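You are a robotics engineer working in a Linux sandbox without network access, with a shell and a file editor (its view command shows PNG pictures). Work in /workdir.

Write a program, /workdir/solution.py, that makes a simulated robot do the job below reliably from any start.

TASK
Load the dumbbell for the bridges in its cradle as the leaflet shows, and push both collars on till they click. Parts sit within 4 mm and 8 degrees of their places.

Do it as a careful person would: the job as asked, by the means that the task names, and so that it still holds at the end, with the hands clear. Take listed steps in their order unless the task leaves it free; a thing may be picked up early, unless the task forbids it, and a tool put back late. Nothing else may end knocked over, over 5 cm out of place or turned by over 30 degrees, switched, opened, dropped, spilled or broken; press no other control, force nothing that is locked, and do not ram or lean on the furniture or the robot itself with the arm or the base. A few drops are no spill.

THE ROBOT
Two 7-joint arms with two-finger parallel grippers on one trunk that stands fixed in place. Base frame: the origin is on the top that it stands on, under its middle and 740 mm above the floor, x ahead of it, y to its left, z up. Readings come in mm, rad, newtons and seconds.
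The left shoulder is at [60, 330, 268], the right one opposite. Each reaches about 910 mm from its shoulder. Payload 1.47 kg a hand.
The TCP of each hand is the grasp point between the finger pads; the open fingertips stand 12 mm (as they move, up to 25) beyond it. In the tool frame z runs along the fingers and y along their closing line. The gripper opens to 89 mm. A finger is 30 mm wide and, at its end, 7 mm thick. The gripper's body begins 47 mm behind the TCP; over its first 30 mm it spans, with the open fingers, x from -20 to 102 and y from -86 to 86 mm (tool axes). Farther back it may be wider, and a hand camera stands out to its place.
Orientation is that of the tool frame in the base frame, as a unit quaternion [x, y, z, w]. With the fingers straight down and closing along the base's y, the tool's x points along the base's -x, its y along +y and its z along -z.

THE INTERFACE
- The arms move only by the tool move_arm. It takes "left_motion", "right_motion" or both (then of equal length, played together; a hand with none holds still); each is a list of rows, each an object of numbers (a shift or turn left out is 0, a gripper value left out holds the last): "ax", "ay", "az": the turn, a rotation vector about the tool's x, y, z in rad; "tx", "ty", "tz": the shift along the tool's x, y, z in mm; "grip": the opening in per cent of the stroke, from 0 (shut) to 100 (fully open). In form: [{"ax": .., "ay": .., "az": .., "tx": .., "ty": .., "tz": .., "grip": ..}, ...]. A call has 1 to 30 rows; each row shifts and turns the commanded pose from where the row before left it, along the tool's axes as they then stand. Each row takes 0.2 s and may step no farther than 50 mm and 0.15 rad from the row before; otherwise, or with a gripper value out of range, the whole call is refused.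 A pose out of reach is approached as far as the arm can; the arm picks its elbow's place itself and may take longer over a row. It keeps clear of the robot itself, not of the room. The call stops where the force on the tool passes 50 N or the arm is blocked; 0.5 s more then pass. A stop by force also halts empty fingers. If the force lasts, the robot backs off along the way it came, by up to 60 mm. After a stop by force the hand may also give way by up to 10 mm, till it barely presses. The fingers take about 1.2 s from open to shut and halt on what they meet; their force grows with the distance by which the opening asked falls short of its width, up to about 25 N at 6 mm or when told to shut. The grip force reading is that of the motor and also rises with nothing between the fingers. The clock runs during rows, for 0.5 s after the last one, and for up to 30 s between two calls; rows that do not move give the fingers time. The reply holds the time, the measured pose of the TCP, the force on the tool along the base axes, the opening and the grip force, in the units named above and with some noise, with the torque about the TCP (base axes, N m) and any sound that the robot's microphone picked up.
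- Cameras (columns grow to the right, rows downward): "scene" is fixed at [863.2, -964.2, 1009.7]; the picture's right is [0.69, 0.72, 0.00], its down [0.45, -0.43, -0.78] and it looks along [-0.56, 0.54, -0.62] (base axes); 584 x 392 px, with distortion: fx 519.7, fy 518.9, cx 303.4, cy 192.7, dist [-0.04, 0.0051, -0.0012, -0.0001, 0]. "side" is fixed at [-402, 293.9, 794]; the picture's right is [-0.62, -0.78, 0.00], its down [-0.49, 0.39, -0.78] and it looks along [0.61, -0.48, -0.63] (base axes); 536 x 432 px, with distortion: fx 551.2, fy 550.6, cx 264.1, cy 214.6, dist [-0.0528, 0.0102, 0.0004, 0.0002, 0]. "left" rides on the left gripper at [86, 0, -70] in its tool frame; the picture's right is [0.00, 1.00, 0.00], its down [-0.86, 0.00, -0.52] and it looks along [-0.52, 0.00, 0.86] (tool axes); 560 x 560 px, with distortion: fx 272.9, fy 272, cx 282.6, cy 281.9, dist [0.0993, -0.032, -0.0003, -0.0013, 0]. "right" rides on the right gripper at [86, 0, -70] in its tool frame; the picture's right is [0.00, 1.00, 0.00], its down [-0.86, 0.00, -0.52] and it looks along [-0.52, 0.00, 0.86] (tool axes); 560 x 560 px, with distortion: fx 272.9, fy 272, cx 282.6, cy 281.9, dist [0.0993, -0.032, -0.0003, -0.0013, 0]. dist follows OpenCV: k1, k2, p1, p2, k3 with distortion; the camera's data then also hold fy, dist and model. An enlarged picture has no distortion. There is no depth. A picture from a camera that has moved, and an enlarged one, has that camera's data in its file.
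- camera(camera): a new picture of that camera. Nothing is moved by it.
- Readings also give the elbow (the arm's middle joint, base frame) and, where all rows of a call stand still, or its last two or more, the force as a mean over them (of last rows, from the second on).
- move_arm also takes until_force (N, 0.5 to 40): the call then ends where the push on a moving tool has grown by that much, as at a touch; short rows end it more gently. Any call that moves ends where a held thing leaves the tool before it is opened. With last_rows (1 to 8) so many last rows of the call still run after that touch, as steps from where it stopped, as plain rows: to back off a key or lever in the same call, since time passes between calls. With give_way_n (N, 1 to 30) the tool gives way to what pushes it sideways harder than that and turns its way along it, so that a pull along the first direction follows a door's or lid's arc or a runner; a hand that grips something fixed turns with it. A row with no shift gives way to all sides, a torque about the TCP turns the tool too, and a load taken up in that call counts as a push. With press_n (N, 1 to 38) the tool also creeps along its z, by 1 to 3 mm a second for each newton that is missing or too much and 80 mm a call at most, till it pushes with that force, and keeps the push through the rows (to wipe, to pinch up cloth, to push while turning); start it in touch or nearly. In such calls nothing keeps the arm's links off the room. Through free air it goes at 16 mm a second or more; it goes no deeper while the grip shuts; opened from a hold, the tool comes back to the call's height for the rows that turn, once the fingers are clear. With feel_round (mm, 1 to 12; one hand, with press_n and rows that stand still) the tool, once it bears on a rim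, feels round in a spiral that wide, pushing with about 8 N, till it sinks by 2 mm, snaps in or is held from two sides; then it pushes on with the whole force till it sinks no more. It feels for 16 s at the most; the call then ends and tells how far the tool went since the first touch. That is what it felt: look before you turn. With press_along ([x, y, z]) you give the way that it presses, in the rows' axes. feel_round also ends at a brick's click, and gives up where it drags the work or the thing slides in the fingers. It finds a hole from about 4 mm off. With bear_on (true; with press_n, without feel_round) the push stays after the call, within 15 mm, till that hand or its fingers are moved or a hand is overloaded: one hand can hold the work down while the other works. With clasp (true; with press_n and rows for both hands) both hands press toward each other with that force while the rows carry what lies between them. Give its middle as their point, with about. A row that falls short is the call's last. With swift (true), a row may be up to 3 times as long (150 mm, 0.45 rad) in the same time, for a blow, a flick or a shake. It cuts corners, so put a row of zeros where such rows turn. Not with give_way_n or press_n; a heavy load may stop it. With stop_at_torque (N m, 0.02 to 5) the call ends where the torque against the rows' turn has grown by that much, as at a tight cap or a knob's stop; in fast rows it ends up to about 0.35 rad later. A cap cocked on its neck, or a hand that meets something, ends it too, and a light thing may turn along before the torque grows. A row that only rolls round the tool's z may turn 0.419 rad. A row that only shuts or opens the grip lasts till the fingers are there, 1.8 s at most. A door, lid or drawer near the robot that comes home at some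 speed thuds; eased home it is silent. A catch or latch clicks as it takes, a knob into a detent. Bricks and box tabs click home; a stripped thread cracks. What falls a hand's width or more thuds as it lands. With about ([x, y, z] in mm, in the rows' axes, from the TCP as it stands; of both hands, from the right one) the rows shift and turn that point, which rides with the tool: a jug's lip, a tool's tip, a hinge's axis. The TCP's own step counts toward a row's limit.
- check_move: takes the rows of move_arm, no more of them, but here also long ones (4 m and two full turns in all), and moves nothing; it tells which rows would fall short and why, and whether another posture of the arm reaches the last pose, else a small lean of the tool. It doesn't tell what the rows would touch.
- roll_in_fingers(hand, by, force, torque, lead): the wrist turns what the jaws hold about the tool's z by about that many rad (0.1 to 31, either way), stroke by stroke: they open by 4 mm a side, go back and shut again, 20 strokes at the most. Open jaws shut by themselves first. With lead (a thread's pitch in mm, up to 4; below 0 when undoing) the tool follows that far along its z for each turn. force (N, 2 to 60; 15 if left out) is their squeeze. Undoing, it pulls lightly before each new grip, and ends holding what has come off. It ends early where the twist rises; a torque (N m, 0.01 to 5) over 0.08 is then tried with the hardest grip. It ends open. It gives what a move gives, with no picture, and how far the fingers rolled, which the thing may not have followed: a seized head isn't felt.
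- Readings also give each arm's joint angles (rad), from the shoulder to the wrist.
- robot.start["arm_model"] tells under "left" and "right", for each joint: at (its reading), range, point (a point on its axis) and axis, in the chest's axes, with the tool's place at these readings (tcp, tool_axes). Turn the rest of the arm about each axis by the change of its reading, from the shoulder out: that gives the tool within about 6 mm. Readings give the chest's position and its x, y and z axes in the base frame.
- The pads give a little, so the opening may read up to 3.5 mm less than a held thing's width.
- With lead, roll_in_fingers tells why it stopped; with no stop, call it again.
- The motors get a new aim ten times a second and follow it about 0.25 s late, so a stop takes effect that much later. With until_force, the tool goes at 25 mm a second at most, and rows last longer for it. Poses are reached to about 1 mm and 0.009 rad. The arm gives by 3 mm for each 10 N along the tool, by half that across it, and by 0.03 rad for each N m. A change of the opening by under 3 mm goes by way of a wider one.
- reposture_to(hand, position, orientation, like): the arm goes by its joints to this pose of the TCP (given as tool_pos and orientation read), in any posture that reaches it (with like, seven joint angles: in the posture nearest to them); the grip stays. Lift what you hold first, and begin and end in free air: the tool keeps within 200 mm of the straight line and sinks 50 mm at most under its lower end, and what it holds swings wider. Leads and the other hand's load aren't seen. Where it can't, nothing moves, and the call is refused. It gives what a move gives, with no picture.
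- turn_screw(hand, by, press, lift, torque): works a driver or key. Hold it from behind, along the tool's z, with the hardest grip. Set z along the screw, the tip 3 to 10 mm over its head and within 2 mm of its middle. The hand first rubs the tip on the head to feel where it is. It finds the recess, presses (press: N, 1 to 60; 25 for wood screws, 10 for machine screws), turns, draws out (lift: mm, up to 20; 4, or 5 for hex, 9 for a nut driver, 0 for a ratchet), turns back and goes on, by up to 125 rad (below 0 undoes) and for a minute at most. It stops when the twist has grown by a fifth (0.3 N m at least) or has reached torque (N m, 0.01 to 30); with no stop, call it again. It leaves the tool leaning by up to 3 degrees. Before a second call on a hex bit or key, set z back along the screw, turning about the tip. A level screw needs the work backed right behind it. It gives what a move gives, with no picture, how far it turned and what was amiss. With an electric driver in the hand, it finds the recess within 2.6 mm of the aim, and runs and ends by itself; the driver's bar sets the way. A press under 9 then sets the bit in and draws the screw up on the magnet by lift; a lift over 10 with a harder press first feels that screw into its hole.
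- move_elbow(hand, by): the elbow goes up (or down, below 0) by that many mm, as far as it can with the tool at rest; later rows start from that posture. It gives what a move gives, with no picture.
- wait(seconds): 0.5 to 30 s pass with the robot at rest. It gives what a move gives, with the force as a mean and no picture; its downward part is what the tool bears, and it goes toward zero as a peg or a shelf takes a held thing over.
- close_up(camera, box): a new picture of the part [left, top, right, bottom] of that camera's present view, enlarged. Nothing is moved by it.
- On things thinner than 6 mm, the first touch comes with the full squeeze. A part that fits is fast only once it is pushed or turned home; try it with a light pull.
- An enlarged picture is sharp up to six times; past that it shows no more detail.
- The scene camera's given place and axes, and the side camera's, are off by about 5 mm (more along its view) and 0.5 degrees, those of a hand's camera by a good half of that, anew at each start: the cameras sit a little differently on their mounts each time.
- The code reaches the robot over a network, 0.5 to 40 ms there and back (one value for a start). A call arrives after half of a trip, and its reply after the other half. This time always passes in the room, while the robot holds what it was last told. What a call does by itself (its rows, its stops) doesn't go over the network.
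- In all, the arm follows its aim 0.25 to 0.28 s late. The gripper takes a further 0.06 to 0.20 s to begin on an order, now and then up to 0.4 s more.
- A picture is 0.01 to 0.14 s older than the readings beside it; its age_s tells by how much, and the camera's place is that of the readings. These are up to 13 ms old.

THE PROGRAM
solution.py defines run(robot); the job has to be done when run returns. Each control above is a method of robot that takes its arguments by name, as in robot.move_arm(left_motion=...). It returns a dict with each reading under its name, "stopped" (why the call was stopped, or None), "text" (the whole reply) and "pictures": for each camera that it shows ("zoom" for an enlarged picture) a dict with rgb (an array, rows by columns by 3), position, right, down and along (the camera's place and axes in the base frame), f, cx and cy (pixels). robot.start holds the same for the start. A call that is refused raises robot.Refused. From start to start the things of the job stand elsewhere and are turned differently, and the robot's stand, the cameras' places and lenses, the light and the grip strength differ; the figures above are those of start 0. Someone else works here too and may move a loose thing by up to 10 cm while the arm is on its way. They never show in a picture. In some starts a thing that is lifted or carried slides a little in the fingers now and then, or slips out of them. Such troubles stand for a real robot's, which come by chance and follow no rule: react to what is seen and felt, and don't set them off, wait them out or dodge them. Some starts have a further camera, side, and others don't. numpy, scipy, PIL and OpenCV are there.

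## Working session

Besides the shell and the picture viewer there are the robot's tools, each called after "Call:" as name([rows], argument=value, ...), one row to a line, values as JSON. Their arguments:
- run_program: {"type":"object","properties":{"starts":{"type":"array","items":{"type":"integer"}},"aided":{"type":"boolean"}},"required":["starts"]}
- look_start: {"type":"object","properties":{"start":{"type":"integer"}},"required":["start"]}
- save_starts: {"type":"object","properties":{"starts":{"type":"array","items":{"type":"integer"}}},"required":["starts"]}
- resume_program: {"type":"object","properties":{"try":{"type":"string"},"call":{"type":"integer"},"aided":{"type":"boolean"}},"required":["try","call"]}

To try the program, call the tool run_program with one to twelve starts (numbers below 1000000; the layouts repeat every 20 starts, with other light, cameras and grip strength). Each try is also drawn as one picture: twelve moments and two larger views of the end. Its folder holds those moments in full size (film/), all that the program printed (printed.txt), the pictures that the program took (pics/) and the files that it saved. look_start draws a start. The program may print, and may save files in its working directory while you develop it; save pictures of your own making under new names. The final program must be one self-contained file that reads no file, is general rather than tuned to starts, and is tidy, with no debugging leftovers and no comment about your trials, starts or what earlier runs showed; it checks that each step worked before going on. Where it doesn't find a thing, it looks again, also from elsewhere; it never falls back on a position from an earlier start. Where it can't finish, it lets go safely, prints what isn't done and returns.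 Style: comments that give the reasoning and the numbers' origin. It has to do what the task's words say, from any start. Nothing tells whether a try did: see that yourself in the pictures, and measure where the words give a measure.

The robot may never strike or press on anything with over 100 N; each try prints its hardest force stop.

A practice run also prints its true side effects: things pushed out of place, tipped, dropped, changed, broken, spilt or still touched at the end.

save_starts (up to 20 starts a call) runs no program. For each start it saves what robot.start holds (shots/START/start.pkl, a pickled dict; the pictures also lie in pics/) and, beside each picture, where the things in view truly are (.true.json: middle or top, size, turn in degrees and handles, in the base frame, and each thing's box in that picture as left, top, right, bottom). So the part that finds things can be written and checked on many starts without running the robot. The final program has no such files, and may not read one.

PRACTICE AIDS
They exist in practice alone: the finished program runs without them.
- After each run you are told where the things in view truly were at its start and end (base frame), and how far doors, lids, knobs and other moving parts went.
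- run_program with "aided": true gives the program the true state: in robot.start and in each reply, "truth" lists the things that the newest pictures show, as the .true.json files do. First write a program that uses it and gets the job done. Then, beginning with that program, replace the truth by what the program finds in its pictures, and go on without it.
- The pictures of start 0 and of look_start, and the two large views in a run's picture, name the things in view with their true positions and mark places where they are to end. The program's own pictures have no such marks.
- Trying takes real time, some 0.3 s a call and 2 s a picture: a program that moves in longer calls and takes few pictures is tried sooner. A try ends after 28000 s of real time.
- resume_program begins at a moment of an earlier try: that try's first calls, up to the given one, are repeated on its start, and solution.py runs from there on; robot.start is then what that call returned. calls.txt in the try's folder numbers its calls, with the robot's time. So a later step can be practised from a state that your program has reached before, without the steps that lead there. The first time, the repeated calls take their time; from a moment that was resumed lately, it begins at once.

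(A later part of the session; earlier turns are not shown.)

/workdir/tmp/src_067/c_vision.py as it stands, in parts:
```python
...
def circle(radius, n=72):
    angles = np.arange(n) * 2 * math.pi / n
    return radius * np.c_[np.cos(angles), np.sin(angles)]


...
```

```bash
cd /workdir && cat src/a_head.py src/b_arm.py src/e_station.py
```

```text
"""Load the dumbbell in its cradle as the leaflet shows.

The hand cameras find the cradle, the bar and the parts, by fitting their shapes to the pictures.
The left hand seats the bar. Then the hands take turns, so that the bar stays in balance, and each
loads its side: two large plates, a small one and the collar. Every part is looked at in the
fingers, threaded on by feel and pushed home. One that slips out is looked for and picked up again.
Lengths are in mm; p is a place and R a turn (its columns are the axes), in the base frame.
"""
import math
import re

import cv2
import numpy as np
from scipy import ndimage
from scipy.optimize import least_squares
from scipy.spatial.transform import Rotation

X, Y, Z = np.eye(3)


class Trouble(Exception):
    """The job cannot go on; the message says why."""


    """This attempt failed, but a new one may work."""


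def unit(vector):
    return vector / np.linalg.norm(vector)


def turn(axis, degrees):
    return Rotation.from_rotvec(np.asarray(axis) * math.radians(degrees)).as_matrix()


def rotvec(matrix):
    return Rotation.from_matrix(matrix).as_rotvec()


def align(old, new):
    """The least turn that brings one direction to another."""
    return Rotation.from_rotvec(unit(np.cross(old, new) + 1e-12)
                                * math.atan2(np.linalg.norm(np.cross(old, new)), old @ new)).as_matrix()


def between(R0, R1, part):
    return R0 @ Rotation.from_rotvec(part * rotvec(R0.T @ R1)).as_matrix()


def attitude(yaw, lean=0.0):
    """Tool axes with the fingers down, turned by yaw and with the wrist leant forward (degrees).

    At yaw 0 and 180 the fingers close along y, at 90 and 270 along x. The camera stands out to
    -x, -y, +x and +y at yaw 0, 90, 180 and 270.
    """
    return turn(Y, lean) @ turn(Z, yaw) @ np.diag([-1.0, 1.0, -1.0])


# ---------------------------------------------------------------------------------- the arms

class Linkage:
    """An arm's joints, after robot.start["arm_model"]."""

    def __init__(self, model, chest):
        self.at = np.array(model["at"])
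        self.low, self.high = np.array(model["range"]).T
        self.low[5] = 0  # the wrist stays bent one way: through straight, it would turn over
        self.points = np.array(model["point"]) + chest
        self.axes = np.array(model["axis"]) / np.linalg.norm(model["axis"], axis=1)[:, None]
        self.tcp = np.array(model["tcp"]) + chest
        self.tool = np.array(model["tool_axes"]).T
        self.shoulder = self.points[0]

    def forward(self, q):
        """The TCP, the tool's axes, and how far to the left the elbow's housing stands."""
        turns = Rotation.from_rotvec(self.axes * (q - self.at)[:, None]).as_matrix()
        R, t = np.eye(3), np.zeros(3)
        for i, (point, step) in enumerate(zip(self.points, turns)):
            if i == 3:  # the housing's middle lies 85 mm out along the elbow's axis
                elbow = (R @ point + t)[1] + 85 * max((R @ self.axes[i])[1], 0.0)
            t = t + R @ (point - step @ point)
            R = R @ step
        return R @ self.tcp + t, R @ self.tool, elbow

    def posture(self, p, R):
        """Joint angles for a pose, and the mm by which they miss it.

        Left to itself, the folded left arm swings its elbow out to the wall beside the table. So
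        the spare joint is spent on keeping the elbow inside the shoulder's line (y = 330), as
        far as that leaves each joint 0.25 rad of travel and the arm roughly upright.
        """
        def misfit(q):
            at, axes, elbow = self.forward(q)
            cramped = np.maximum(0.25 - np.minimum(q - self.low, self.high - q), 0)
            return np.r_[at - p, 200 * rotvec(axes.T @ R), 0.012 * max(elbow - 330, 0),
                         5 * cramped, 0.8 * q[2], 0.5 * q[4]]

        # From the arm folded with the hand down. The last joint spans almost a full turn: try its thirds.
        fits = [least_squares(misfit, [0, 0, 0, 2.3, 0, 1.2, roll], bounds=(self.low, self.high), max_nfev=60)
                for roll in (-2.0, 0.0, 2.0)]
        best = min(fits, key=lambda found: found.cost)
        return best.x, np.linalg.norm(best.fun[:6])

    def swings_out(self, postures):
        """Whether the elbow goes out past y = 450 in these postures: at about 500 it meets the wall."""
        elbows = [self.forward(q)[2] for q in postures]
        return max(elbows) > max(450, elbows[0])

    def follows(self, start, p, R):
        """The share of the straight way to a pose that rows can go before the elbow swings out."""
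        def offset(old, new):
            return np.r_[new[0] - old[0], rotvec(new[1] @ old[1].T)]

        q = start
        for done in range(8):  # rows move the joints as little as they can
            now = self.forward(q)
            slopes = np.transpose([offset(now, self.forward(q + nudge)) for nudge in 1e-5 * np.eye(7)]) / 1e-5
            q = q + np.linalg.pinv(slopes) @ offset(now, (p, R)) / (8 - done)
            if self.swings_out([start, q]):
                return done / 8
        return 1

    def passes(self, poses):
        """Whether rows can follow these poses: the elbow off the wall, the wrist bent, no roll the long way.

        With the elbow folded to within 0.2 rad of its stop and the forearm twisted, the arm comes
        too near itself; the robot would then swing the elbow out of its own accord.
        """
        angles, misses = zip(*[self.posture(*pose) for pose in poses])
        return (max(misses) < 1 and np.ptp(angles, axis=0)[6] < 3
                and all(self.forward(q)[2] < 420 and q[5] > 0.35 for q in angles)
                and not any(q[3] > self.high[3] - 0.2 and abs(q[4]) > 0.8 for q in angles)
                and not any(self.swings_out(np.linspace(*pair, 11)) for pair in zip(angles, angles[1:])))


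class Arm:
    """One arm with its gripper. Poses are in the base frame."""

    def __init__(self, robot, name):
        self.robot, self.name = robot, name
        self.side = 1 if name == "left" else -1
        self.linkage = Linkage(robot.start["arm_model"][name], robot.start["chest position"])
        self.clicked = False
        self.note(robot.start)
        self.aim = self.p, self.R  # rows count from the commanded pose, so that is tracked

    def note(self, reply):
        name = self.name
        self.p = np.array(reply[name + "_tool_pos"], float)
        self.R = Rotation.from_quat(reply[name + "_orientation"]).as_matrix()
        self.q = np.array(reply[name + "_joint angles"], float)
        self.force = np.array(reply[name + "_ft_force"], float)
        self.moment = np.array(reply[name + "_moment"], float)
        self.width = reply[name + "_width"]
        self.stopped, self.text = reply["stopped"], reply["text"]
        for sound in re.findall(r"\b(snap|pop)\b", self.text):  # a catch that takes, or lets go
            self.clicked = sound == "snap"
        return reply

    def play(self, rows, **options):
        return self.note(self.robot.move_arm(**{self.name + "_motion": rows}, **options))

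    def line(self, p, R=None, step=20.0, touch=None, press=None):
        """Go straight, step mm a row; returns whether it got there.

        With touch it goes only till the push grows by so many N; with press it bears down so hard.
        """
        p0, R0 = self.aim
        goal, R = np.array(p, float), R0 if R is None else R
        share = self.linkage.follows(self.q, goal, R)
        way, swing = share * (goal - p0), share * rotvec(R0.T @ R)
        p, R = p0 + way, between(R0, R, share)
        n = max(1, math.ceil(np.linalg.norm(way) / step), math.ceil(np.linalg.norm(swing) / 0.07))
        rows = [dict(zip(("tx", "ty", "tz", "ax", "ay", "az"),
                         (np.r_[between(R0, R, i / n).T @ way, swing] / n).tolist())) for i in range(n)]
        options = {"until_force": touch} if touch else {}
        if press:
            options = {"press_n": press, "press_along": (-R0[2]).tolist()}
        short = False
        for i in range(0, n, 30):
            self.play(rows[i:i + 30], **options)
            short = short or "short by" in self.text
            if self.stopped and "on the row's line" in self.stopped and not short:
                part = (self.p - p0) @ way / max(way @ way, 1e-9)
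                self.aim = p0 + part * way, between(R0, R, np.clip(part, 0, 1))
                return False
            if self.stopped:
                break
        if short or press or self.stopped:  # the robot then counts on from where it is
            self.aim = self.p, self.R
            return not self.stopped and np.linalg.norm(goal - self.p) < 3
        self.aim = p, R
        return share == 1

    def shift(self, by, **options):
        return self.line(self.aim[0] + by, **options)

    def settle(self, p, point=np.zeros(3), within=0.8):
        """Bring a point of the tool (tool axes) to p: a move ends a mm or two off, readings don't."""
        for _ in range(3):
            miss = p - (self.p + self.R @ point)
            if np.linalg.norm(miss) < within or np.linalg.norm(miss) > 8:
                break
            self.shift(0.6 * miss)
        return np.linalg.norm(p - (self.p + self.R @ point))

    def leg(self, p, R):
        """One move by the joints; returns whether there was a way."""
        like = self.linkage.posture(p, R)[0]
        if self.linkage.swings_out(np.linspace(self.q, like, 11)):
            return False
        quaternion = Rotation.from_matrix(R).as_quat()
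        try:
            self.note(self.robot.reposture_to(hand=self.name, position=p.tolist(),
                                              orientation=quaternion.tolist(), like=like.tolist()))
        except self.robot.Refused:
            return False
        if self.stopped:
            self.aim = self.p, self.R
            raise Again(f"the arm was stopped on its way: {self.stopped}")
        self.aim = p, Rotation.from_quat(quaternion).as_matrix()
        return True

    def travel(self, p, R):
        """Go through free air by the joints, in legs short enough to stay near the straight line."""
        p0, R0 = self.aim
        p = np.array(p, float)
        q0, q1 = self.q, self.linkage.posture(p, R)[0]
        n = max(1, math.ceil(np.linalg.norm(p - p0) / 150), math.ceil(np.abs(q1 - q0)[:6].max() / 0.6))
        for i in range(1, n):
            # The joints' way round decides how the hand rolls (the short way may be out of range),
            # but the fingers keep pointing between their first and last direction.
            axes = self.linkage.forward(q0 + (q1 - q0) * i / n)[1]
            self.leg(p0 + (p - p0) * i / n, align(axes[:, 2], (n - i) * R0[:, 2] + i * R[:, 2]) @ axes)
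        # Rows are no way out: to get there, the arm would swing its elbow wherever it likes.
        if not self.leg(p, R):
            raise Again("the arm cannot get there")

    def open_to(self, mm):
        self.play([{"grip": min(100.0, mm / 0.89)}])

    def feel(self):
        """The mean force on the tool at rest; a single reading has 0.5 N of noise."""
        self.note(self.robot.wait(seconds=0.8))
        return self.force



# ------------------------------------------------------------------------------- the station

TIP = 131.0  # the sleeves end this far from the bar's middle
PLAY = 2.3  # the flanges stand this far outside the cradle's uprights, so the bar can slide
AXIS_HEIGHT = 61.5  # the notches' floor and the handle's radius
BAR_HEIGHT = 20.5  # of its axis when it lies on its flanges
PEDESTAL = 80.0  # at the bar's height an arm's pedestal is solid this far out (felt; it looks slimmer)


def fingertip(opening):
    """How far the fingertips stand beyond the TCP: 25 mm when shut, 12 when open."""
    return 25 - 13 * (min(opening, 89) / 89) ** 1.7


def gripper(opening):
    """Points on the fingers, the body, the camera and the wrist, in the tool's axes."""
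    tip, half = fingertip(opening), opening / 2
    points = []
    for back in np.linspace(0, tip + 47, 9):  # a finger is 7 mm thick at its end, and grows
        thick = np.interp(back, [0, 25, 70], [7, 14, 42])
        points += [(x, side * (half + t), tip - back) for x in (-15, 0, 15) for side in (1, -1)
                   for t in (0, thick / 2, thick)]
    points += [(x, y, z) for x in (-20, 20) for y in np.linspace(-1, 1, 11) * (42 + half) for z in (-47, -77)]
    points += [(x, y, z) for x, z in ((45, -47), (75, -47), (102, -47), (117, -70), (110, -100))
               for y in (-25, -8, 8, 25)]
    points += [(x, y, -77) for x, y in circle(40, 12)]
    points += [(x, y, z) for x, y in circle(48, 12) for z in range(-100, -281, -30)]
    return np.array(points, float)


def straddles(axis):
    """Tool axes with the fingers on the faces of a standing ring, leant in its plane; none if it lies."""
    if abs(axis[2]) > 0.85:  # it leans by more than 58 degrees
        return []
    down = unit(axis[2] * axis - Z)
    return [np.c_[np.cross(y, z), y, z] for lean in range(-48, 49, 3)
            for y in (axis, -axis) for z in [turn(axis, lean) @ down]]


def spans(part, p, turned, lean, cant=0):
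    """TCP poses with the fingers across the rim of a lying ring.

    The wrist leans away from the camera by lean, and toward one of the fingers by cant.
    """
    if part is LARGE:  # it is wider than the jaws open
        return []
    level, low = align(Z, turned[:, 1] * np.sign(turned[2, 1])), -np.sign(lean)
    corner = [15 * low, 0, fingertip(2 * part.radius)]  # the fingers' lowest; it goes 1.5 mm over the support
    return [(p + flat @ [3 * low, 0, part.half - 1.5] - R @ corner, R) for yaw in range(0, 360, 10)
            for flat in [level @ attitude(yaw)] for R in [flat @ turn(X, cant) @ turn(Y, lean)]]


def sweep(points, poses):
    """Where points of the tool pass in straight moves through these poses, after the first."""
    return np.concatenate([p0 + part * (p1 - p0) + points @ between(R0, R1, part).T
                           for (p0, R0), (p1, R1) in zip(poses, poses[1:])
                           for part in np.linspace(0, 1, 13)[1:]])


class Station:
    """The cradle's frame (x toward the leaflet, y along the bar), and what stands round it."""

    def __init__(self, origin, axes, pedestals):
        self.origin, self.axes, self.pedestals = origin, axes, pedestals
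        self.stock, self.loaded = [], []  # (part, its middle): in the racks, and on the bar
        self.rack_ends = {}  # for each side, the x of the rack's middle and how far out it begins
        mast = self.local(np.zeros(3))  # the robot's own, at the base frame's origin
        self.boxes = [((-50, -56, 0), (50, 56, 10)), ((-28, -53, 0), (28, 53, 75)),  # the cradle, screws and all
                      (mast + (-48, -48, 0), mast + (48, 48, 65)),  # the mast's foot, bracket and pole
                      (mast + (-110, -26, 65), mast + (79, 26, 116)), (mast + (-30, -30, 0), mast + (30, 30, 999))]

    def place(self, x, y, z):
        return self.origin + self.axes @ [x, y, z]

    def local(self, p):
        return (p - self.origin) @ self.axes

    def on_axis(self, hand, along):
        return self.place(0, hand.side * along, AXIS_HEIGHT)

    def along(self, hand, point):
        """How far out along the bar a point of the tool is, on that hand's side."""
        return hand.side * self.local(hand.where(point))[1]

    def outward(self, hand):
        return hand.side * self.axes[:, 1]

    def pose(self, yaw, lean=0.0):
        return self.axes @ attitude(yaw, lean)

    def room(self, hand):
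        """The gap between that arm's pedestal and a large plate held just before the sleeve's end."""
        rim = self.on_axis(hand, TIP + 2 * LARGE.half) - LARGE.radius * self.axes[:, 0]
        return np.linalg.norm((rim - hand.linkage.shoulder)[:2]) - PEDESTAL

    def add_bar(self):
        self.boxes += [((-21, -66, 41), (21, 66, 82)), ((-13, -TIP - PLAY, 49), (13, TIP + PLAY, 74))]

    def add_rack(self, side, stock):
        """A rack is 100 mm wide and 24 high, and ends 21 mm past its first and last slot."""
        self.stock += stock
        x, y, _ = self.local(np.array([p for _, p in stock])).T
        self.boxes.append(((np.median(x) - 52, y.min() - 23, 0), (np.median(x) + 52, y.max() + 23, 24)))
        self.rack_ends[side] = np.median(x), np.abs(y).min() - 21

    def clearance(self, points):
        """How far the points stay from everything there, in mm; below 0 if one is inside."""
        local = self.local(points)
        x, y, z = local.T
        # The leaflet's foot is 185 mm or more before the cradle; it leans back by 36 degrees.
        gaps = [z, np.maximum.reduce([0.81 * (185 + 0.725 * z - x), np.abs(y) - 245, z - 268])]
        gaps += [np.maximum(low - local, local - high).max(axis=1) for low, high in self.boxes]
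        for part, middle in self.stock + self.loaded:
            x, y, z = (local - self.local(middle)).T
            gaps.append(np.maximum(np.hypot(x, z) - part.radius, np.abs(y) - part.half) - 2)
        for pedestal in self.pedestals:  # higher up it is a column, 65 mm with the robot's own margin
            gaps.append(np.linalg.norm(points - [*pedestal[:2], AXIS_HEIGHT], axis=1) - PEDESTAL)
            gaps.append(np.linalg.norm((points - pedestal)[:, :2], axis=1) - 65)
        return np.min(gaps)

    def known(self, view, part):
        """The pixels of such parts whose places are known."""
        covers = [view.cover(part.shape, p, self.axes, 4) for other, p in self.stock + self.loaded if other is part]
        return np.any(covers + [np.zeros(view.rgb.shape[:2], bool)], axis=0)

    def best_grip(self, hand, grips, opening, usual, onward=(), carried=False):
        """Of these TCP poses, the untried one nearest to the usual turn that has room; None if none has.

        onward are the shifts of a drag from the grip, for which there must be room too. What is to
        be carried goes on in rows, to the usual turn over the open table.
        """
        def poses(p, R):
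            return [(p + shift, R) for shift in (-80 * R[:, 2], 0, *onward)]

        def cost(p, R):
            # With its wrist (250 mm behind the TCP) within 205 mm of the pedestal's axis, the arm
            # folds into itself. The last joint's travel ends where the camera points back, so only
            # a drag, in which the hand doesn't roll, may be done there.
            cramped = 205 - np.linalg.norm((p - 250 * R[:, 2] - hand.linkage.shoulder)[:2])
            if cramped > 15 or not onward and min(R[0, 0], between(R, usual, 0.5)[0, 0]) < -0.5:
                return np.inf
            room = self.clearance(sweep(gripper(opening), poses(p, R)))
            if room < -2:
                return np.inf
            return math.degrees(np.linalg.norm(rotvec(usual.T @ R))) + 5 * max(cramped, 0) + 12 * max(2 - room, 0)

        costs = np.array([np.inf if hand.has_tried(*grip) else cost(*grip) for grip in grips])
        ranked = [grips[i] for i in np.argsort(costs)[:12] if np.isfinite(costs[i])]
        after = [(self.place(115, hand.side * 150, 110), usual)] if carried else []
        for grip in ranked:
            if hand.linkage.passes(poses(*grip) + after):
                hand.tried.append(grip)
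                return grip
        return None

    def low_way(self, hand, points, end):
        """The hand's lowest way to over a pose that leaves these points of the tool 14 mm of room.

        What slips out on a low way does not fall far.
        """
        (p0, R0), (p1, R1) = hand.aim, end
        ways = [[(p0 + rise * up / up[2], R0), (np.r_[p1[:2], max(p0[2] + rise, p1[2])], R1)]
                for rise in range(16, 161, 4) for up in (Z, -R0[:, 2])]
        touching = min(self.clearance(p0 + points @ R0.T), 0)  # a thing at rest touches its support

        def room(way):
            return (min(self.clearance(sweep(points, way)), 14)
                    + min(self.clearance(sweep(points, [hand.aim, way[0]])) - touching + 1, 0))

        ways.sort(key=room, reverse=True)
        return next((way for way in ways if room(way) > 2 and hand.linkage.follows(hand.q, *way[0]) == 1), ways[0])
```

```bash
cd /workdir && sed -n 1,300p src/f_job.py
```

```text
# ----------------------------------------------------------------------------------- the job
# The leaflet's steps 3 to 6, with each part's place along the bar in mm from its middle: the
# plates rest against the flange (it ends at 64) and one another, and the collar's catch follows.

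STEPS = [(LARGE, 70.0), (LARGE, 81.0), (SMALL, 91.0), (COLLAR, 106.5)]
TRIES = 10  # standing a fallen part up again takes up to three of them


class Job:
    def __init__(self, robot):
        self.robot = robot
        self.left, self.right = self.hands = [Hand(robot, "left"), Hand(robot, "right")]
        self.station = None
        self.missing = ["the bar"] + [f"the {hand.name} {part.name} at {home:.0f} mm"
                                      for part, home in STEPS for hand in self.hands]

    def park(self, hand):
        """Over its own rack: clear of the other hand, and with the whole side in view."""
        hand.travel(self.station.place(175, hand.side * 250, 260), self.station.pose(180, 10))

    # ------------------------------------------------------------------ step 1: the cradle

    def find_cradle(self):
        for hand in self.hands:  # the leaflet stands 265 mm high
            hand.line([*hand.p[:2], max(hand.p[2], 380)])
        self.right.travel([300, -480, 330], attitude(180, 10))
        for x, y in ((240, -60), (240, 90), (250, -170), (330, -60)):
            self.left.travel([x, y, 330], attitude(180))
            view = self.left.look()
            p, R = search([view], [darkness(view.rgb)], CRADLE, grid(np.array([x - 70, y, 0]), 100, 240),
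                          [turn(Z, yaw) for yaw in (-8, 0, 8)])
            p, R, share = fit([view], CRADLE, darkness, p, R, [8, 8, 0, 0, 0, 5], [6, 3, 2])
            if share > 0.6:
                break
        else:
            raise Trouble("the cradle was not found")
        pedestals = [hand.linkage.shoulder for hand in self.hands]
        self.station = Station(p, R, pedestals)
        places, turns = zip(*[self.calibrate(hand) for hand in self.hands])
        self.station = Station(np.mean(places, axis=0), between(*turns, 0.5), pedestals)
        for hand in self.hands:
            if self.station.room(hand) < -10:
                raise Trouble(f"the {hand.name} arm's pedestal leaves no room to put plates on the bar")
            self.take_stock(hand)

    def calibrate(self, hand):
        """See the cradle from three sides: that tells its place from the camera's mounting error."""
        station = self.station
        hand.open_to(60)
        for lift in (0, 25):
            views = []
            for yaw, lean, at in ((90, 12, (65, -20, 190)), (180, 5, (45, 0, 170)), (270, 12, (65, 20, 190))):
                hand.travel(station.place(*at) + lift * Z, station.pose(yaw, lean))
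                views.append(hand.look(station.place(0, 0, 30), 95))
            p, R, share = fit(views, CRADLE, darkness, station.origin, station.axes, [6, 6, 0, 0, 0, 2],
                              [9, 6, 4, 2, 1.5, 1.5], mount_doubt=[2, 2, 4, 4, 4, 4])
            if share > 0.7:
                hand.mount = views[0].mount
                self.park(hand)
                return p, R
        raise Trouble(f"the {hand.name} camera does not make out the cradle")

    def take_stock(self, hand):
        """Learn the table's colour in this camera, and what stands in this side's rack."""
        station = self.station
        view = hand.look()
        table = view.pixels(grid(station.place(70, hand.side * 200, 0), 110, 220))
        hand.gain = 140 / np.array([np.nanmedian(view.sample(view.rgb[..., c], table)) for c in range(3)])
        view.rgb *= hand.gain
        # Past x = 190 are the pictures on the leaflet.
        stock = [(part, p) for part in (LARGE, SMALL, COLLAR) for p in part.spots(view, part.height)
                 if 60 < station.local(p)[0] < 190 and 0 < hand.side * station.local(p)[1] < 400]
        if stock:
            station.add_rack(hand.side, stock)

    # --------------------------------------------------------------------- step 2: the bar

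    def find_bar(self, hand):
        """Ends over the bar; returns its middle."""
        station = self.station
        places = grid(station.place(115, 0, BAR_HEIGHT), 80, 150)  # between cradle, leaflet and racks
        for y in (0, 110, -110):
            hand.travel(station.place(115, y, 330), station.pose(180))
            view = hand.look()
            p, R = search([view], [darkness(view.rgb)], HANDLE, places, [turn(Z, yaw) for yaw in range(-90, 90, 6)])
            p, R, share = fit([view], HANDLE, darkness, p, R, [6, 6, 0, 0, 0, 6], [5, 3, 2])
            if share < 0.6:
                continue
            hand.travel(p + 130 * Z, R @ attitude(90))
            seen, R, share = fit([hand.look(p, 140)], HANDLE, darkness, p, R, [6, 6, 0, 0, 0, 6], [5, 3, 2, 1.5])
            enough = 0.65 if station.local(p)[0] > 85 else 0.35  # against the dark cradle one side is lost
            if share < enough or np.linalg.norm(seen - p) > 5:
                raise Again("the bar is no longer where it was")
            hand.line(seen + 110 * Z, R @ attitude(90))
            return seen
        # Slipped into the cradle, the dark handle doesn't show at all; the fingers will tell.
        R = station.pose(90, 10)
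        hand.travel(station.on_axis(hand, 0) - 110 * R[:, 2], R)
        return station.on_axis(hand, 0)

    @staticmethod
    def bar_in_hand(hand, held):
        """The bar's middle in the tool's axes, from where the handle meets the nearer flange.

        The pads fix all but its slide along its length, which is the tool's x.
        """
        corner = held + [56, 0, -BAR_HEIGHT]
        view = hand.look(hand.where(corner), 35)
        line = corner + np.outer(np.arange(-15, 15.1, 0.25), X)
        shade = np.mean([view.sample(darkness(view.rgb), view.pixels(hand.p + (line + y * Y) @ hand.R.T))
                         for y in range(-5, 6)], axis=0)
        # The first step to the light counts, for the flange's far edge glints as well.
        lighter = np.flatnonzero(shade[:-6] - shade[6:] > 0.25)
        if not len(lighter) or np.ptp(shade[:lighter[0] + 1]) > 0.3:
            return None
        return held + line[lighter[0] + 5] - corner

    def seat_bar(self, hand):
        station = self.station
        seat, R = station.on_axis(hand, 0), station.pose(90, 10)  # leaning keeps the wrist off the mast
        over = seat + 42 * Z  # there the flanges pass 8 mm over the horns
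        hand.open_to(46)
        p, square = self.find_bar(hand), hand.aim[1]
        # With the TCP 9 mm over the axis, the fingertips stay off the table. Close beside the
        # cradle, the hand has to lean away from the horns, and to grip higher.
        grips = [(p - height * leant[:, 2], leant) for lean in range(-30, 31, 5)
                 for leant in [square @ turn(X, lean)] for height in (9, 15)]
        at, leant = station.best_grip(hand, grips, 46, square) or (p - 15 * square[:, 2], square)
        hand.line(at - 75 * leant[:, 2], leant)
        for _ in range(4):
            hand.take(at, 30)
            held = self.bar_in_hand(hand, hand.R.T @ (p - hand.p) * [1, 0, 1])
            if held is None:
                raise Again("the handle is not gripped in its middle")
            if np.linalg.norm(hand.where(held) - seat) < PLAY + 1.7:
                return hand.release(42, 110)
            hand.carry(30, hand.aim[0] + (over - p)[2] * Z)
            if p[2] < 40:  # come in square, so that the flanges pass outside the uprights
                hand.carry(30, over + 70 * station.axes[:, 0] - R @ held, R)
            hand.carry(30, over - R @ held, R)
            hand.settle(over, held)
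            hand.shift(-52 * Z, step=4, touch=6)
            hand.feel()
            hand.check_hold(30)
            if hand.where(held)[2] < AXIS_HEIGHT + 4:
                return hand.release(42, 110)
            # Either it has sunk in the fingers, or a flange sits on the horns. A new grip tells which.
            hand.release(46, 20)
            p, at = seat, seat - 9 * R[:, 2]
        raise Again("the bar does not go down into the cradle")

    # ------------------------------------------------------- steps 3 to 6: finding a part

    def find_stray(self, hand, part):
        """The middle and turn of such a part that is neither in stock nor loaded, however it lies."""
        station, tried = self.station, []
        for x, y in ((175, 250), (175, 90), (110, 180), (175, -90), (175, 370)):
            hand.travel(station.place(x, hand.side * y, 260), station.pose(180, 10))
            view = hand.look()
            spots = part.spots(view, 30, station.known(view, part))
            for spot in sorted(spots, key=lambda p: np.linalg.norm(p - station.place(90, hand.side * 190, 30))):
                x, y, _ = station.local(spot)
                if not (-130 < x < 200 and -200 < hand.side * y < 430) or any(
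                        np.linalg.norm(spot - other) < 15 for other in tried):
                    continue
                tried.append(spot)
                views = []
                for yaw in (90, 180, 270):  # two pictures leave open which way a ring tilts
                    R = station.pose(yaw, 10)
                    hand.travel(station.place(np.clip(x, 110, 150), y, 200) + 35 * R[:, 0] * [1, 1, 0], R)
                    views.append(hand.look(spot, part.radius + 55))
                p, R, share = part.locate(views, [station.known(view, part) for view in views], spot)
                if share > 0.45:
                    return p, R
        raise Trouble(f"no {part.name} is to be found on the {hand.name} side")

    def confirm(self, hand, part, p, turned, grip):
        """Look from 75 mm before the grip till the part is where the grip expects it; returns its middle."""
        offset, R = grip[0] - p, grip[1]
        for _ in range(3):
            hand.travel(p + offset - 75 * R[:, 2], R)
            view = hand.look(p, part.radius + 25)
            # One picture tells little of the distance, so the height stays as it is known.
            seen, _, share = fit([view], part.shape, part.shade, p, turned, [8, 8, 0, 0, 0, 3], [9, 5, 3, 1.5, 1.5])
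            if share < 0.45:
                break
            if np.linalg.norm(seen - p) < 4:
                return seen
            p = seen
        raise Again(f"the {part.name} is not where it seemed to be")

    @staticmethod
    def part_in_hand(hand, part, held):
        """The part's middle in the tool's axes, as the camera sees it now: it may have slid."""
        view = hand.look(hand.where(held), part.radius + 26)
        hand.check_hold(part.width)
        p, R = hand.where(held), hand.R @ part.turn
        places = p + grid(8 * Z, 12, 0, 16, step=2) @ hand.R.T
        seen, _ = search([view], [part.patch(view, p)], part.shape, places, [R], solid=False)
        fits = [fit([view], part.shape, part.shade, guess, R, [6, 6, 6, 0, 0, 0], [7, 5, 3, 1.5, 1.5])
                for guess in (p, seen)]
        seen, _, share = max(fits, key=lambda found: found[2])
        if share < 0.45 and not part.across:  # a plate that is square in the fingers fits by 0.65 or more
            raise Again("it is askew in the fingers")
        # Slides go downward. The fingers hide some of it, and the room behind it may be of its
        # colour, so a rise or a small change is more likely an error of the fit.
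        if share < 0.45 or seen[2] > p[2] - 2:
            return held
        held = hand.R.T @ (seen - hand.p) * [1, 0, 1]
        if part.depth(held) < 0.6 * part.depth(part.held):
            raise Again("it slid down to the fingertips")
        return held

    # ------------------------------------------------------- steps 3 to 6: loading a part

    def usual(self, hand, part, lean):
        """The tool's turn with the part held square to the bar; a collar's puts the camera outboard."""
        return self.station.pose(180 + 90 * hand.side if part is COLLAR else 180, lean)

    def pick(self, hand, part, p, turned):
        """Grip a standing or leaning part; returns its middle in the tool's axes, or None if there's no way."""
        grips = [(p - R @ part.turn.T @ part.held, R @ part.turn.T) for R in straddles(turned[:, 1])]
        opening, lean = (56, 6) if part is COLLAR else (30, 12)
        grip = self.station.best_grip(hand, grips, opening, self.usual(hand, part, lean), carried=True)
        if grip is None:
            return None
        hand.open_to(opening)
        p = self.confirm(hand, part, p, turned, grip)
        hand.take(p - grip[1] @ part.held, part.width)
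        return hand.R.T @ (p - hand.p) * [1, 0, 1]

    def bring(self, hand, part, held):
        """Carry the part to before the sleeve's end, from the front; returns how it is held, and the turn."""
        station = self.station
        # A collar's fingers stand out past its face, and the rear one has to pass the sleeve's end:
        # so a collar comes in on a slant. A plate has to keep off the rack's end instead.
        before = TIP + PLAY + (17 if part.across else part.half + 5)
        R = self.usual(hand, part, 15 if part.across else 12)
        front = station.place(115, hand.side * (before + (16 if part.across else 2)), AXIS_HEIGHT)
        points = np.r_[gripper(part.width), held + part.shape[0][::3] @ part.turn]
        lifted, (stage, R) = station.low_way(hand, points, (front - R @ held, R))
        hand.carry(part.width, *lifted)
        gripped, held = held, self.part_in_hand(hand, part, held)
        sunk = (hand.R @ (gripped - held))[2]
        if sunk:
            hand.carry(part.width, hand.aim[0] + sunk * Z)
        hand.carry(part.width, stage + sunk * Z, R)
        # From here on, the place to put it back is the open table below.
        hand.trail = [(front + (part.radius - AXIS_HEIGHT) * Z - R @ held, R)]
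        held = self.part_in_hand(hand, part, held)
        hand.carry(part.width, front - R @ held)
        R = self.usual(hand, part, self.lean(hand, part))
        hand.carry(part.width, station.on_axis(hand, before) - R @ held, R)
        return held, R

    def lean(self, hand, part):
        """At the sleeve the wrist leans forward, off the mast and, where that is near, off the pedestal."""
        tight = self.station.room(hand) < 35
        if part is COLLAR:
            return 43 if tight else 25
        return 32 if tight else 18

    def thread(self, hand, part, held, R, stop):
        """Slide the held part on till its middle is at stop; returns how far out it is then."""
        station, outward = self.station, self.station.outward(hand)
        start = TIP + PLAY + part.half + 3.5
        aside = np.zeros(3)
        for attempt in range(9):
            held = self.part_in_hand(hand, part, held)
            before = station.on_axis(hand, start) + aside
            hand.line(before - R @ held, R, step=6)
            hand.settle(before, held)
            rest = hand.feel()
            for _ in range(4):  # the bevels give knocks that end a row, though nothing is in the way
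                arrived = hand.shift((stop - station.along(hand, held)) * outward, step=3, touch=10)
                push = hand.feel() - rest
                hand.check_hold(part.width)
                if arrived or push @ outward > 5:
                    break
            if arrived or station.along(hand, held) < TIP - PLAY - part.half - 3:
                return station.along(hand, held)
            hand.shift((start - station.along(hand, held)) * outward, step=4)
            across = push - (push @ outward) * outward
            if np.linalg.norm(across) > 2:  # on a bevel, which pushes it toward the middle
                aside = aside + 1.5 * unit(across)
            else:  # flat on the face: try round about
                aside = station.axes @ turn(Y, 135 * attempt) @ [0, 0, 3 + attempt / 3]
        raise Again(f"the {part.name} does not go on the sleeve")

    def push_home(self, hand, part, now, home):
        """Push with a finger on either side of the sleeve, so that the part cannot cock and jam."""
        station, outward = self.station, self.station.outward(hand)
        R = self.usual(hand, COLLAR, self.lean(hand, COLLAR))
        reach = part.half + 15.4  # from the part's middle to the TCP: half a finger's width
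        start = station.on_axis(hand, now + reach + 7) - 14 * R[:, 2]
        hand.travel(start - 85 * R[:, 2], R)
        hand.open_to(32)
        hand.reach_in(start)
```

```bash
cd /workdir && sed -n 300,545p src/f_job.py; cat tmp/np.py; cat tmp/cov6.py
```

```text
        hand.reach_in(start)

        def gap():
            return station.along(hand, 0 * Z) - reach - home

        missed = hand.shift(-(gap() + PLAY + 4) * outward, step=2.5, touch=7)
        # Where a plate stays out, the bar is off centre; that slides back at 10 to 16 N. The arm gives
        # some 5 mm under such a push, hence the small steps. A collar's catch takes at under 5 N.
        for _ in range(12):
            if missed or (hand.clicked if part is COLLAR else gap() < 0.9) or hand.force @ outward > 24:
                break
            hand.shift(-1.2 * outward)
        short = gap()
        hand.shift(8 * outward, step=4)
        hand.shift(-90 * R[:, 2], step=15)
        if missed and short < -PLAY - 2:
            raise Again(f"the {part.name} is not on the sleeve")
        if short > PLAY + 1 or part is COLLAR and not hand.clicked:
            raise Again(f"the {part.name} is not home")

    def load(self, hand, part, home, tries):
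        station = self.station
        stock = [item for item in station.stock if item[0] is part and hand.side * station.local(item[1])[1] > 0]
        if stock and not tries:
            item = min(stock, key=lambda item: abs(station.local(item[1])[1]))
            station.stock = [other for other in station.stock if other is not item]
            p, turned = item[1], station.axes
        else:
            p, turned = self.find_stray(hand, part)
        x, y, z = station.local(p)
        now = hand.side * y
        if math.hypot(x, z - AXIS_HEIGHT) > 6 or not 0 < now < TIP + PLAY + part.half / 2:
            held = self.pick(hand, part, p, turned)
            if held is None:
                self.rescue(hand, part, p, turned)
                raise Again(f"the {part.name} first had to be moved to where it can be gripped")
            held, R = self.bring(hand, part, held)
            hand.clicked = False
            # The inner finger and its opening take 20 mm beside a plate, and 9 beside a collar.
            now = self.thread(hand, part, held, R, home + (9.5 if part is COLLAR else 20))
            hand.release(part.width + 8, 60)
        self.push_home(hand, part, now, home)
        station.loaded.append((part, station.on_axis(hand, home)))

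    def collar_seen(self, hand):
        """How far out its collar sits, seen edge-on from above; None if it isn't made out."""
        station = self.station
        p = station.on_axis(hand, STEPS[-1][1])
        R = self.usual(hand, LARGE, self.lean(hand, LARGE))
        hand.travel(p - 110 * R[:, 2], R)
        seen, _, share = fit([hand.look(p, 50)], COLLAR.shape, COLLAR.shade, p, station.axes,
                             [2, 8, 2, 0, 0, 0], [9, 5, 3, 1.5])
        self.park(hand)
        return hand.side * station.local(seen)[1] if share > 0.4 else None

    def look_over(self):
        """The bar can slide, so it is the distance between the collars that tells whether both hold."""
        home = STEPS[-1][1]
        for _ in range(3):
            seen = [self.collar_seen(hand) for hand in self.hands]
            if None in seen:
                return print("Both collars were felt home, but the last look does not make them out.")
            if sum(seen) < 2 * home + 6:  # a catch leaves its collar about 1.5 mm of play
                return
            hand = self.hands[np.argmax(seen)]
            hand.clicked = False
            self.push_home(hand, COLLAR, max(seen), home)
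            self.park(hand)
        raise Trouble("a collar does not stay home")

    # ----------------------------------- a part that slipped out, and fell over or rolled away

    def rescue(self, hand, part, p, turned):
        """Bring it to stand in the open, or at least nearer to that, by the first way that there is room for."""
        if not any(way(hand, part, p, turned) for way in (self.pull_out, self.turn_up, self.lift_out, self.drag)):
            raise Trouble(f"the {part.name} is where the fingers have no room")

    def grip_stray(self, hand, part, p, turned, grip, width):
        """Returns the part's middle in the tool's axes."""
        hand.open_to(width + 10)
        seen = self.confirm(hand, part, p, turned, grip)
        hand.take(grip[0] + seen - p, width)
        return hand.R.T @ (seen - hand.p) * [1, 0, 1]

    @staticmethod
    def set_down(hand, width, p):
        """Put what it holds on the table, which that is to meet with the TCP at about p."""
        hand.carry(width, p + 16 * Z)
        hand.shift(-28 * Z, step=3, touch=3)
        hand.check_hold(width)
        hand.open_to(width + 6)
        hand.feel()  # between the fingers it comes to rest
        hand.release(width + 10, 40)
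        hand.rise()

    def move_out(self, hand, part, p, turned, grip, width, spot, R):
        """Take it by a low way to that spot of the open table, and leave it there with the tool turned to R."""
        held = self.grip_stray(hand, part, p, turned, grip, width)
        points = np.r_[gripper(width), held + part.shape[0][::3] @ turned.T @ grip[1]]
        for pose in self.station.low_way(hand, points, (spot - R @ held, R)):
            hand.carry(width, *pose)
        self.set_down(hand, width, spot - R @ held)

    def pull_out(self, hand, part, p, turned):
        """Pinch 12 mm of the rim of a part that stands in a tight spot, and stand it in the open, if there's room."""
        station, width, inside = self.station, 2 * part.half, part.radius - 12
        grips = [(p - R @ [inside * math.sin(angle), 0, inside * math.cos(angle) + fingertip(width)], R)
                 for R in straddles(turned[:, 1]) for angle in np.radians([-30, -15, 0, 15, 30])]
        R = station.pose(180, 12)
        grip = station.best_grip(hand, grips, width + 10, R, carried=True)
        if grip is not None:
            self.move_out(hand, part, p, turned, grip, width, station.place(110, hand.side * 130, part.radius), R)
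        return grip is not None

    def lift_out(self, hand, part, p, turned):
        """Take a part that lies in a tight spot across its rim, and lay it in the open, if there's room."""
        station, width = self.station, 2 * part.radius
        # A collar is tall enough to be gripped 6 mm higher, which leaves room for a cant.
        upper, cants = (p + 6 * Z, (-10, 0, 10)) if part is COLLAR else (p, (0,))
        grips = [grip for lean in (-12, 0, 15, 30) for cant in cants for grip in spans(part, upper, turned, lean, cant)]
        slant = station.pose(180 + 45 * hand.side)  # so turned, the hand fits between the plates and the leaflet
        grip = station.best_grip(hand, grips, width + 10, slant, carried=True)
        if grip is not None:
            R = align(turned[:, 1] * np.sign(turned[2, 1]), Z) @ grip[1]
            R = align(R[:, 0] * [1, 1, 0], slant[:, 0]) @ R
            self.move_out(hand, part, p, turned, grip, width, station.place(122, hand.side * 75, part.half), R)
        return grip is not None

    def turn_up(self, hand, part, p, turned):
        """Take it across its rim, turn it by a right angle and stand it on the table, if there's room.

        The camera must not come within 60 degrees of pointing down, so the hand begins with the
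        wrist leant 25 degrees toward the camera, and ends leant 65 degrees away from it.
        """
        station, width, flat = self.station, 2 * part.radius, self.usual(hand, COLLAR, 0)
        grip = station.best_grip(hand, spans(part, p, turned, -25), width + 10, flat @ turn(Y, -25))
        if grip is None:
            return False
        held = self.grip_stray(hand, part, p, turned, grip, width)
        hand.carry(width, hand.aim[0] + (130 - p[2]) * Z)
        other = self.right if hand is self.left else self.left  # the wrist will lean into its side
        other.travel(station.place(175, other.side * 380, 300), station.pose(180, 10))
        spot, R = station.place(120, hand.side * 110, part.radius), flat @ turn(Y, 65)
        hand.travel(spot + 70 * Z - R @ held, R)
        self.set_down(hand, width, spot - R @ held)
        hand.travel(spot + 200 * Z, station.pose(180, 10))
        return True

    def drag(self, hand, part, p, turned):
        """With a corner of the fingers in its hole, slide it to before the rack's inner end, if there's room."""
        station, side = self.station, hand.side
        if side not in station.rack_ends or abs(turned[2, 1]) < 0.75:  # the hole may tilt by 41 degrees
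            return False
        x, end = station.rack_ends[side]
        x0, y0, _ = station.local(p) * [1, side, 1]
        gap = part.radius + 6
        if x0 < x - 50 and y0 > end - gap:  # from behind the rack it has to go round the corner
            way = [(x - 50 - gap * math.cos(angle), end - gap * math.sin(angle))
                   for angle in np.radians([0, 45, 90]) if end - gap * math.sin(angle) < y0]
        else:
            way = [(across, np.clip(y0, gap - end, end - gap)) for across in (x0, x)]
        way.append((x, end - (gap + 8 if part is LARGE else 90)))  # to turn one up takes room for the camera
        way = [station.place(across, side * out, p[2]) for across, out in way]
        # So spread, the corner wedges in the hole 4 mm over the table: it goes 5 to 7 mm deep.
        opening, grips = 11 if part is SMALL else 8, []
        hole = p + (part.half - 4.5) * turned[:, 1] * np.sign(turned[2, 1])
        for yaw in range(0, 360, 10):
            for lean in (50, 40, 30, -25):
                R = attitude(yaw) @ turn(Y, lean)
                grips.append((hole - R @ [-15 * np.sign(lean), 0, fingertip(opening)], R))
        grip = station.best_grip(hand, grips, opening, station.pose(180), [q - p for q in way])
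        if grip is None:
            return False
        hand.open_to(opening)
        hand.travel(grip[0] - 75 * grip[1][:, 2], grip[1])
        hand.reach_in(grip[0])
        hand.shift(-8 * Z, step=2, touch=3)
        for q in way:
            to = np.r_[(q + grip[0] - p)[:2], hand.aim[0][2]]
            if np.linalg.norm(to - hand.aim[0]) > 5:
                hand.line(to, step=3, press=4)
        hand.rise()
        if part is LARGE:
            self.tip_up(hand, part, way[-1])
        return True

    def tip_up(self, hand, part, p):
        """Press the flat plate against the rack's end, and swing its near edge up till it stands there."""
        outward = self.station.outward(hand)
        R = self.station.pose(180 - 90 * hand.side)
        opening = 30  # two fingers apart keep it from rolling aside
        start = np.r_[(p - (part.radius + 15 + 12) * outward)[:2], fingertip(opening) + 2]
        hand.open_to(opening)
        hand.travel(start + 110 * Z, R)
        hand.reach_in(start)
        hand.settle(start)
        if hand.shift(45 * outward, step=3, touch=10):
            raise Again(f"the {part.name} is not at the rack")
        # The arc round the far edge is 5 mm too tight: the arm's give makes that a push of 12 N,
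        # and its friction lifts the edge. The plate's thickness keeps the arc 7 mm off the wall.
        span = part.radius + math.sqrt(part.radius ** 2 - (opening / 2) ** 2)
        foot = hand.aim[0] + span * outward
        for angle in np.radians([0, 10, 20, 30, 45, 60, 75, 90]):
            hand.line(foot - ((span - 5) * math.cos(angle) + 7 * math.sin(angle)) * outward
                      + (span - 5) * math.sin(angle) * Z, step=4)
        hand.rise()  # the fingers end on its top: drawn back, they would pull it over

    # ------------------------------------------------------------------------- the whole

    def attempt(self, hand, name, action):
        for tries in range(TRIES):
            try:
                action(tries)
            except (Again, self.robot.Refused) as why:
                print(f"{name}: {why}")
                hand.let_go()
            else:
                self.missing.remove(name)
                return self.park(hand)
        raise Trouble(f"{TRIES} attempts at {name} failed")

    def do(self):
        self.find_cradle()
        self.attempt(self.left, "the bar", lambda tries: self.seat_bar(self.left))
        self.station.add_bar()
        hands = list(self.hands)
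        for part, home in STEPS:
            for hand in hands:
                self.attempt(hand, f"the {hand.name} {part.name} at {home:.0f} mm",
                             lambda tries: self.load(hand, part, home, tries))
            hands.reverse()
        self.look_over()


def run(robot):
    job = Job(robot)
    try:
        job.do()
        print("The dumbbell is loaded, and both collars clicked.")
    except Exception as why:  # whatever the reason, the hands must end empty and clear
        print(f"Stopped: {why}. Not in place: {', '.join(job.missing) or 'a collar'}.")
        for hand in job.hands:
            hand.let_go()
exec(open('tmp/sg.py').read().split("if __name__=='__main__':\n  for")[0])
import multiprocessing as mp
np.set_printoptions(precision=2,suppress=True,linewidth=200)
class Done(Exception): pass
def stop(*a,**k): raise Done()
def case(a):
    y0,side,k,dx,dy=a
    part,x,y=((LARGE,123,186),(LARGE,123,232),(SMALL,121,278),(COLLAR,118.5,324))[k]
    st=station(y0,[(k+1,k),(k+1,k)]); h=mk(y0,side); job=Job.__new__(Job); job.station=st
    h.open_to=stop
    p=st.place(x+dx,side*(y+dy),part.height)
    try: job.pick(h,part,p,np.eye(3))
    except Done:
        g=h.tried[-1]; q=h.linkage.posture(*g)[0]
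        return a,round(math.degrees(math.asin(g[1][0,2]))),q
    return a,'NONE',None
if __name__=='__main__':
    with mp.Pool(2) as P:
        for r in P.map(case,[(y0,1,k,dx,dy) for y0 in (0,-50,-100) for k in (2,3) for dx,dy in ((-8,-8),(-8,8),(8,-8),(8,8))]): print(*r)
import sys
exec(open('tmp/cov5.py').read().split("if __name__=='__main__':\n  xs")[0])
def case2(a):
    y0,side,part,k,x,y=a; part={'L':LARGE,'S':SMALL,'C':COLLAR}[part]
    st=station(y0,[k,k]); h=mk(y0,side); job=Job.__new__(Job); job.station=st
    h.open_to=stop
    p=st.place(x,side*y,part.half); R=turn(X,90)
    if st.clearance(p+part.shape[0][::4]@R.T+[0,0,1.5])<-1: return '#'
    for c,f in (('t',job.turn_up),('l',job.lift_out),('d',job.drag)):
        try: f(h,part,p,R)
        except Done: return c
    return 'X'
if __name__=='__main__':
  xs=(35,15,-5,-25,-50); ys=(95,120,145,170,190,215)
  with mp.Pool(2) as P:
    for y0,side in ((0,1),(-50,1),(-50,-1),(0,-1),(-100,-1)):
        cols=[]
        for part,k in (('L',(2,1)),('S',(3,2))):
            r=P.map(case2,[(y0,side,part,k,x,y) for x in xs for y in ys]); cols.append([''.join(r[i*len(ys):(i+1)*len(ys)]) for i in range(len(xs))])
        print(y0,side,'L2 S flat; columns',ys)
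        for i,x in enumerate(xs): print('%4d'%x,'  '.join(c[i] for c in cols),flush=True)
```

```bash
cd /workdir && ./mk.sh final && python tmp/np.py > tmp/np_before.txt 2>&1; cp -r src tmp/src_071
python - <<'E'
import re
s=open('src/e_station.py').read()
old="""    points += [(x, y, -77) for x, y in circle(40, 12)]
    points += [(x, y, z) for x, y in circle(48, 12) for z in range(-100, -281, -30)]
"""
new="""    points += [(x, y, -77) for x, y in circle(40, 12)] + [(-46, y, z) for y in (-15, 0, 15) for z in (-60, -77)]
    points += [(x, y, z) for z in range(-100, -281, -30) for x, y in circle(48 if z > -240 else 55, 12)]
"""
assert old in s
open('src/e_station.py','w').write(s.replace(old,new))
E
./mk.sh final && python tmp/np.py > tmp/np_after.txt 2>&1; diff tmp/np_before.txt tmp/np_after.txt && echo same; cat tmp/np_after.txt
```

```text
1310 solution.py
1310 solution.py
same
(0, 1, 2, -8, -8) -12 [-0.23 -0.73  0.59  2.98  0.48  1.07 -0.1 ]
(0, 1, 2, -8, 8) -12 [-0.26 -0.74  0.55  3.    0.44  1.07 -0.14]
(0, 1, 2, 8, -8) -12 [-0.26 -0.64  0.59  2.94  0.44  1.02 -0.09]
(0, 1, 2, 8, 8) -12 [-0.29 -0.65  0.55  2.95  0.41  1.02 -0.13]
(0, 1, 3, -8, -8) -6 [-0.3  -0.73  0.58  3.14  0.54  0.83  1.3 ]
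(0, 1, 3, -8, 8) -6 [-0.34 -0.72  0.53  3.15  0.48  0.81  1.26]
(0, 1, 3, 8, -8) -6 [-0.34 -0.62  0.58  3.09  0.5   0.77  1.31]
(0, 1, 3, 8, 8) -6 [-0.38 -0.62  0.54  3.1   0.46  0.75  1.26]
(-50, 1, 2, -8, -8) -12 [-0.14 -0.66  0.69  2.93  0.56  1.05  0.04]
(-50, 1, 2, -8, 8) -12 [-0.17 -0.69  0.66  2.95  0.55  1.06 -0.01]
(-50, 1, 2, 8, -8) -12 [-0.17 -0.58  0.67  2.89  0.51  1.    0.05]
(-50, 1, 2, 8, 8) -12 [-0.2  -0.6   0.65  2.91  0.5   1.01  0.  ]
(-50, 1, 3, -8, -8) -6 [-0.18 -0.71  0.73  3.1   0.68  0.84  1.44]
(-50, 1, 3, -8, 8) -6 [-0.22 -0.72  0.69  3.12  0.65  0.84  1.39]
(-50, 1, 3, 8, -8) -6 [-0.22 -0.6   0.7   3.06  0.61  0.78  1.45]
(-50, 1, 3, 8, 8) -6 [-0.26 -0.62  0.67  3.07  0.58  0.78  1.4 ]
(-100, 1, 2, -8, -8) -12 [-0.05 -0.55  0.74  2.85  0.58  0.99  0.19]
(-100, 1, 2, -8, 8) -12 [-0.08 -0.59  0.73  2.87  0.58  1.01  0.14]
(-100, 1, 2, 8, -8) -12 [-0.08 -0.47  0.72  2.81  0.52  0.95  0.2 ]
(-100, 1, 2, 8, 8) -12 [-0.11 -0.51  0.72  2.84  0.53  0.97  0.15]
(-100, 1, 3, -8, -8) -6 [-0.08 -0.61  0.8   3.03  0.71  0.79  1.61]
(-100, 1, 3, -8, 8) -6 [-0.11 -0.65  0.79  3.06  0.71  0.82  1.55]
(-100, 1, 3, 8, -8) -6 [-0.1  -0.52  0.75  2.99  0.62  0.74  1.63]
(-100, 1, 3, 8, 8) -6 [-0.14 -0.55  0.75  3.02  0.63  0.75  1.57]
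```

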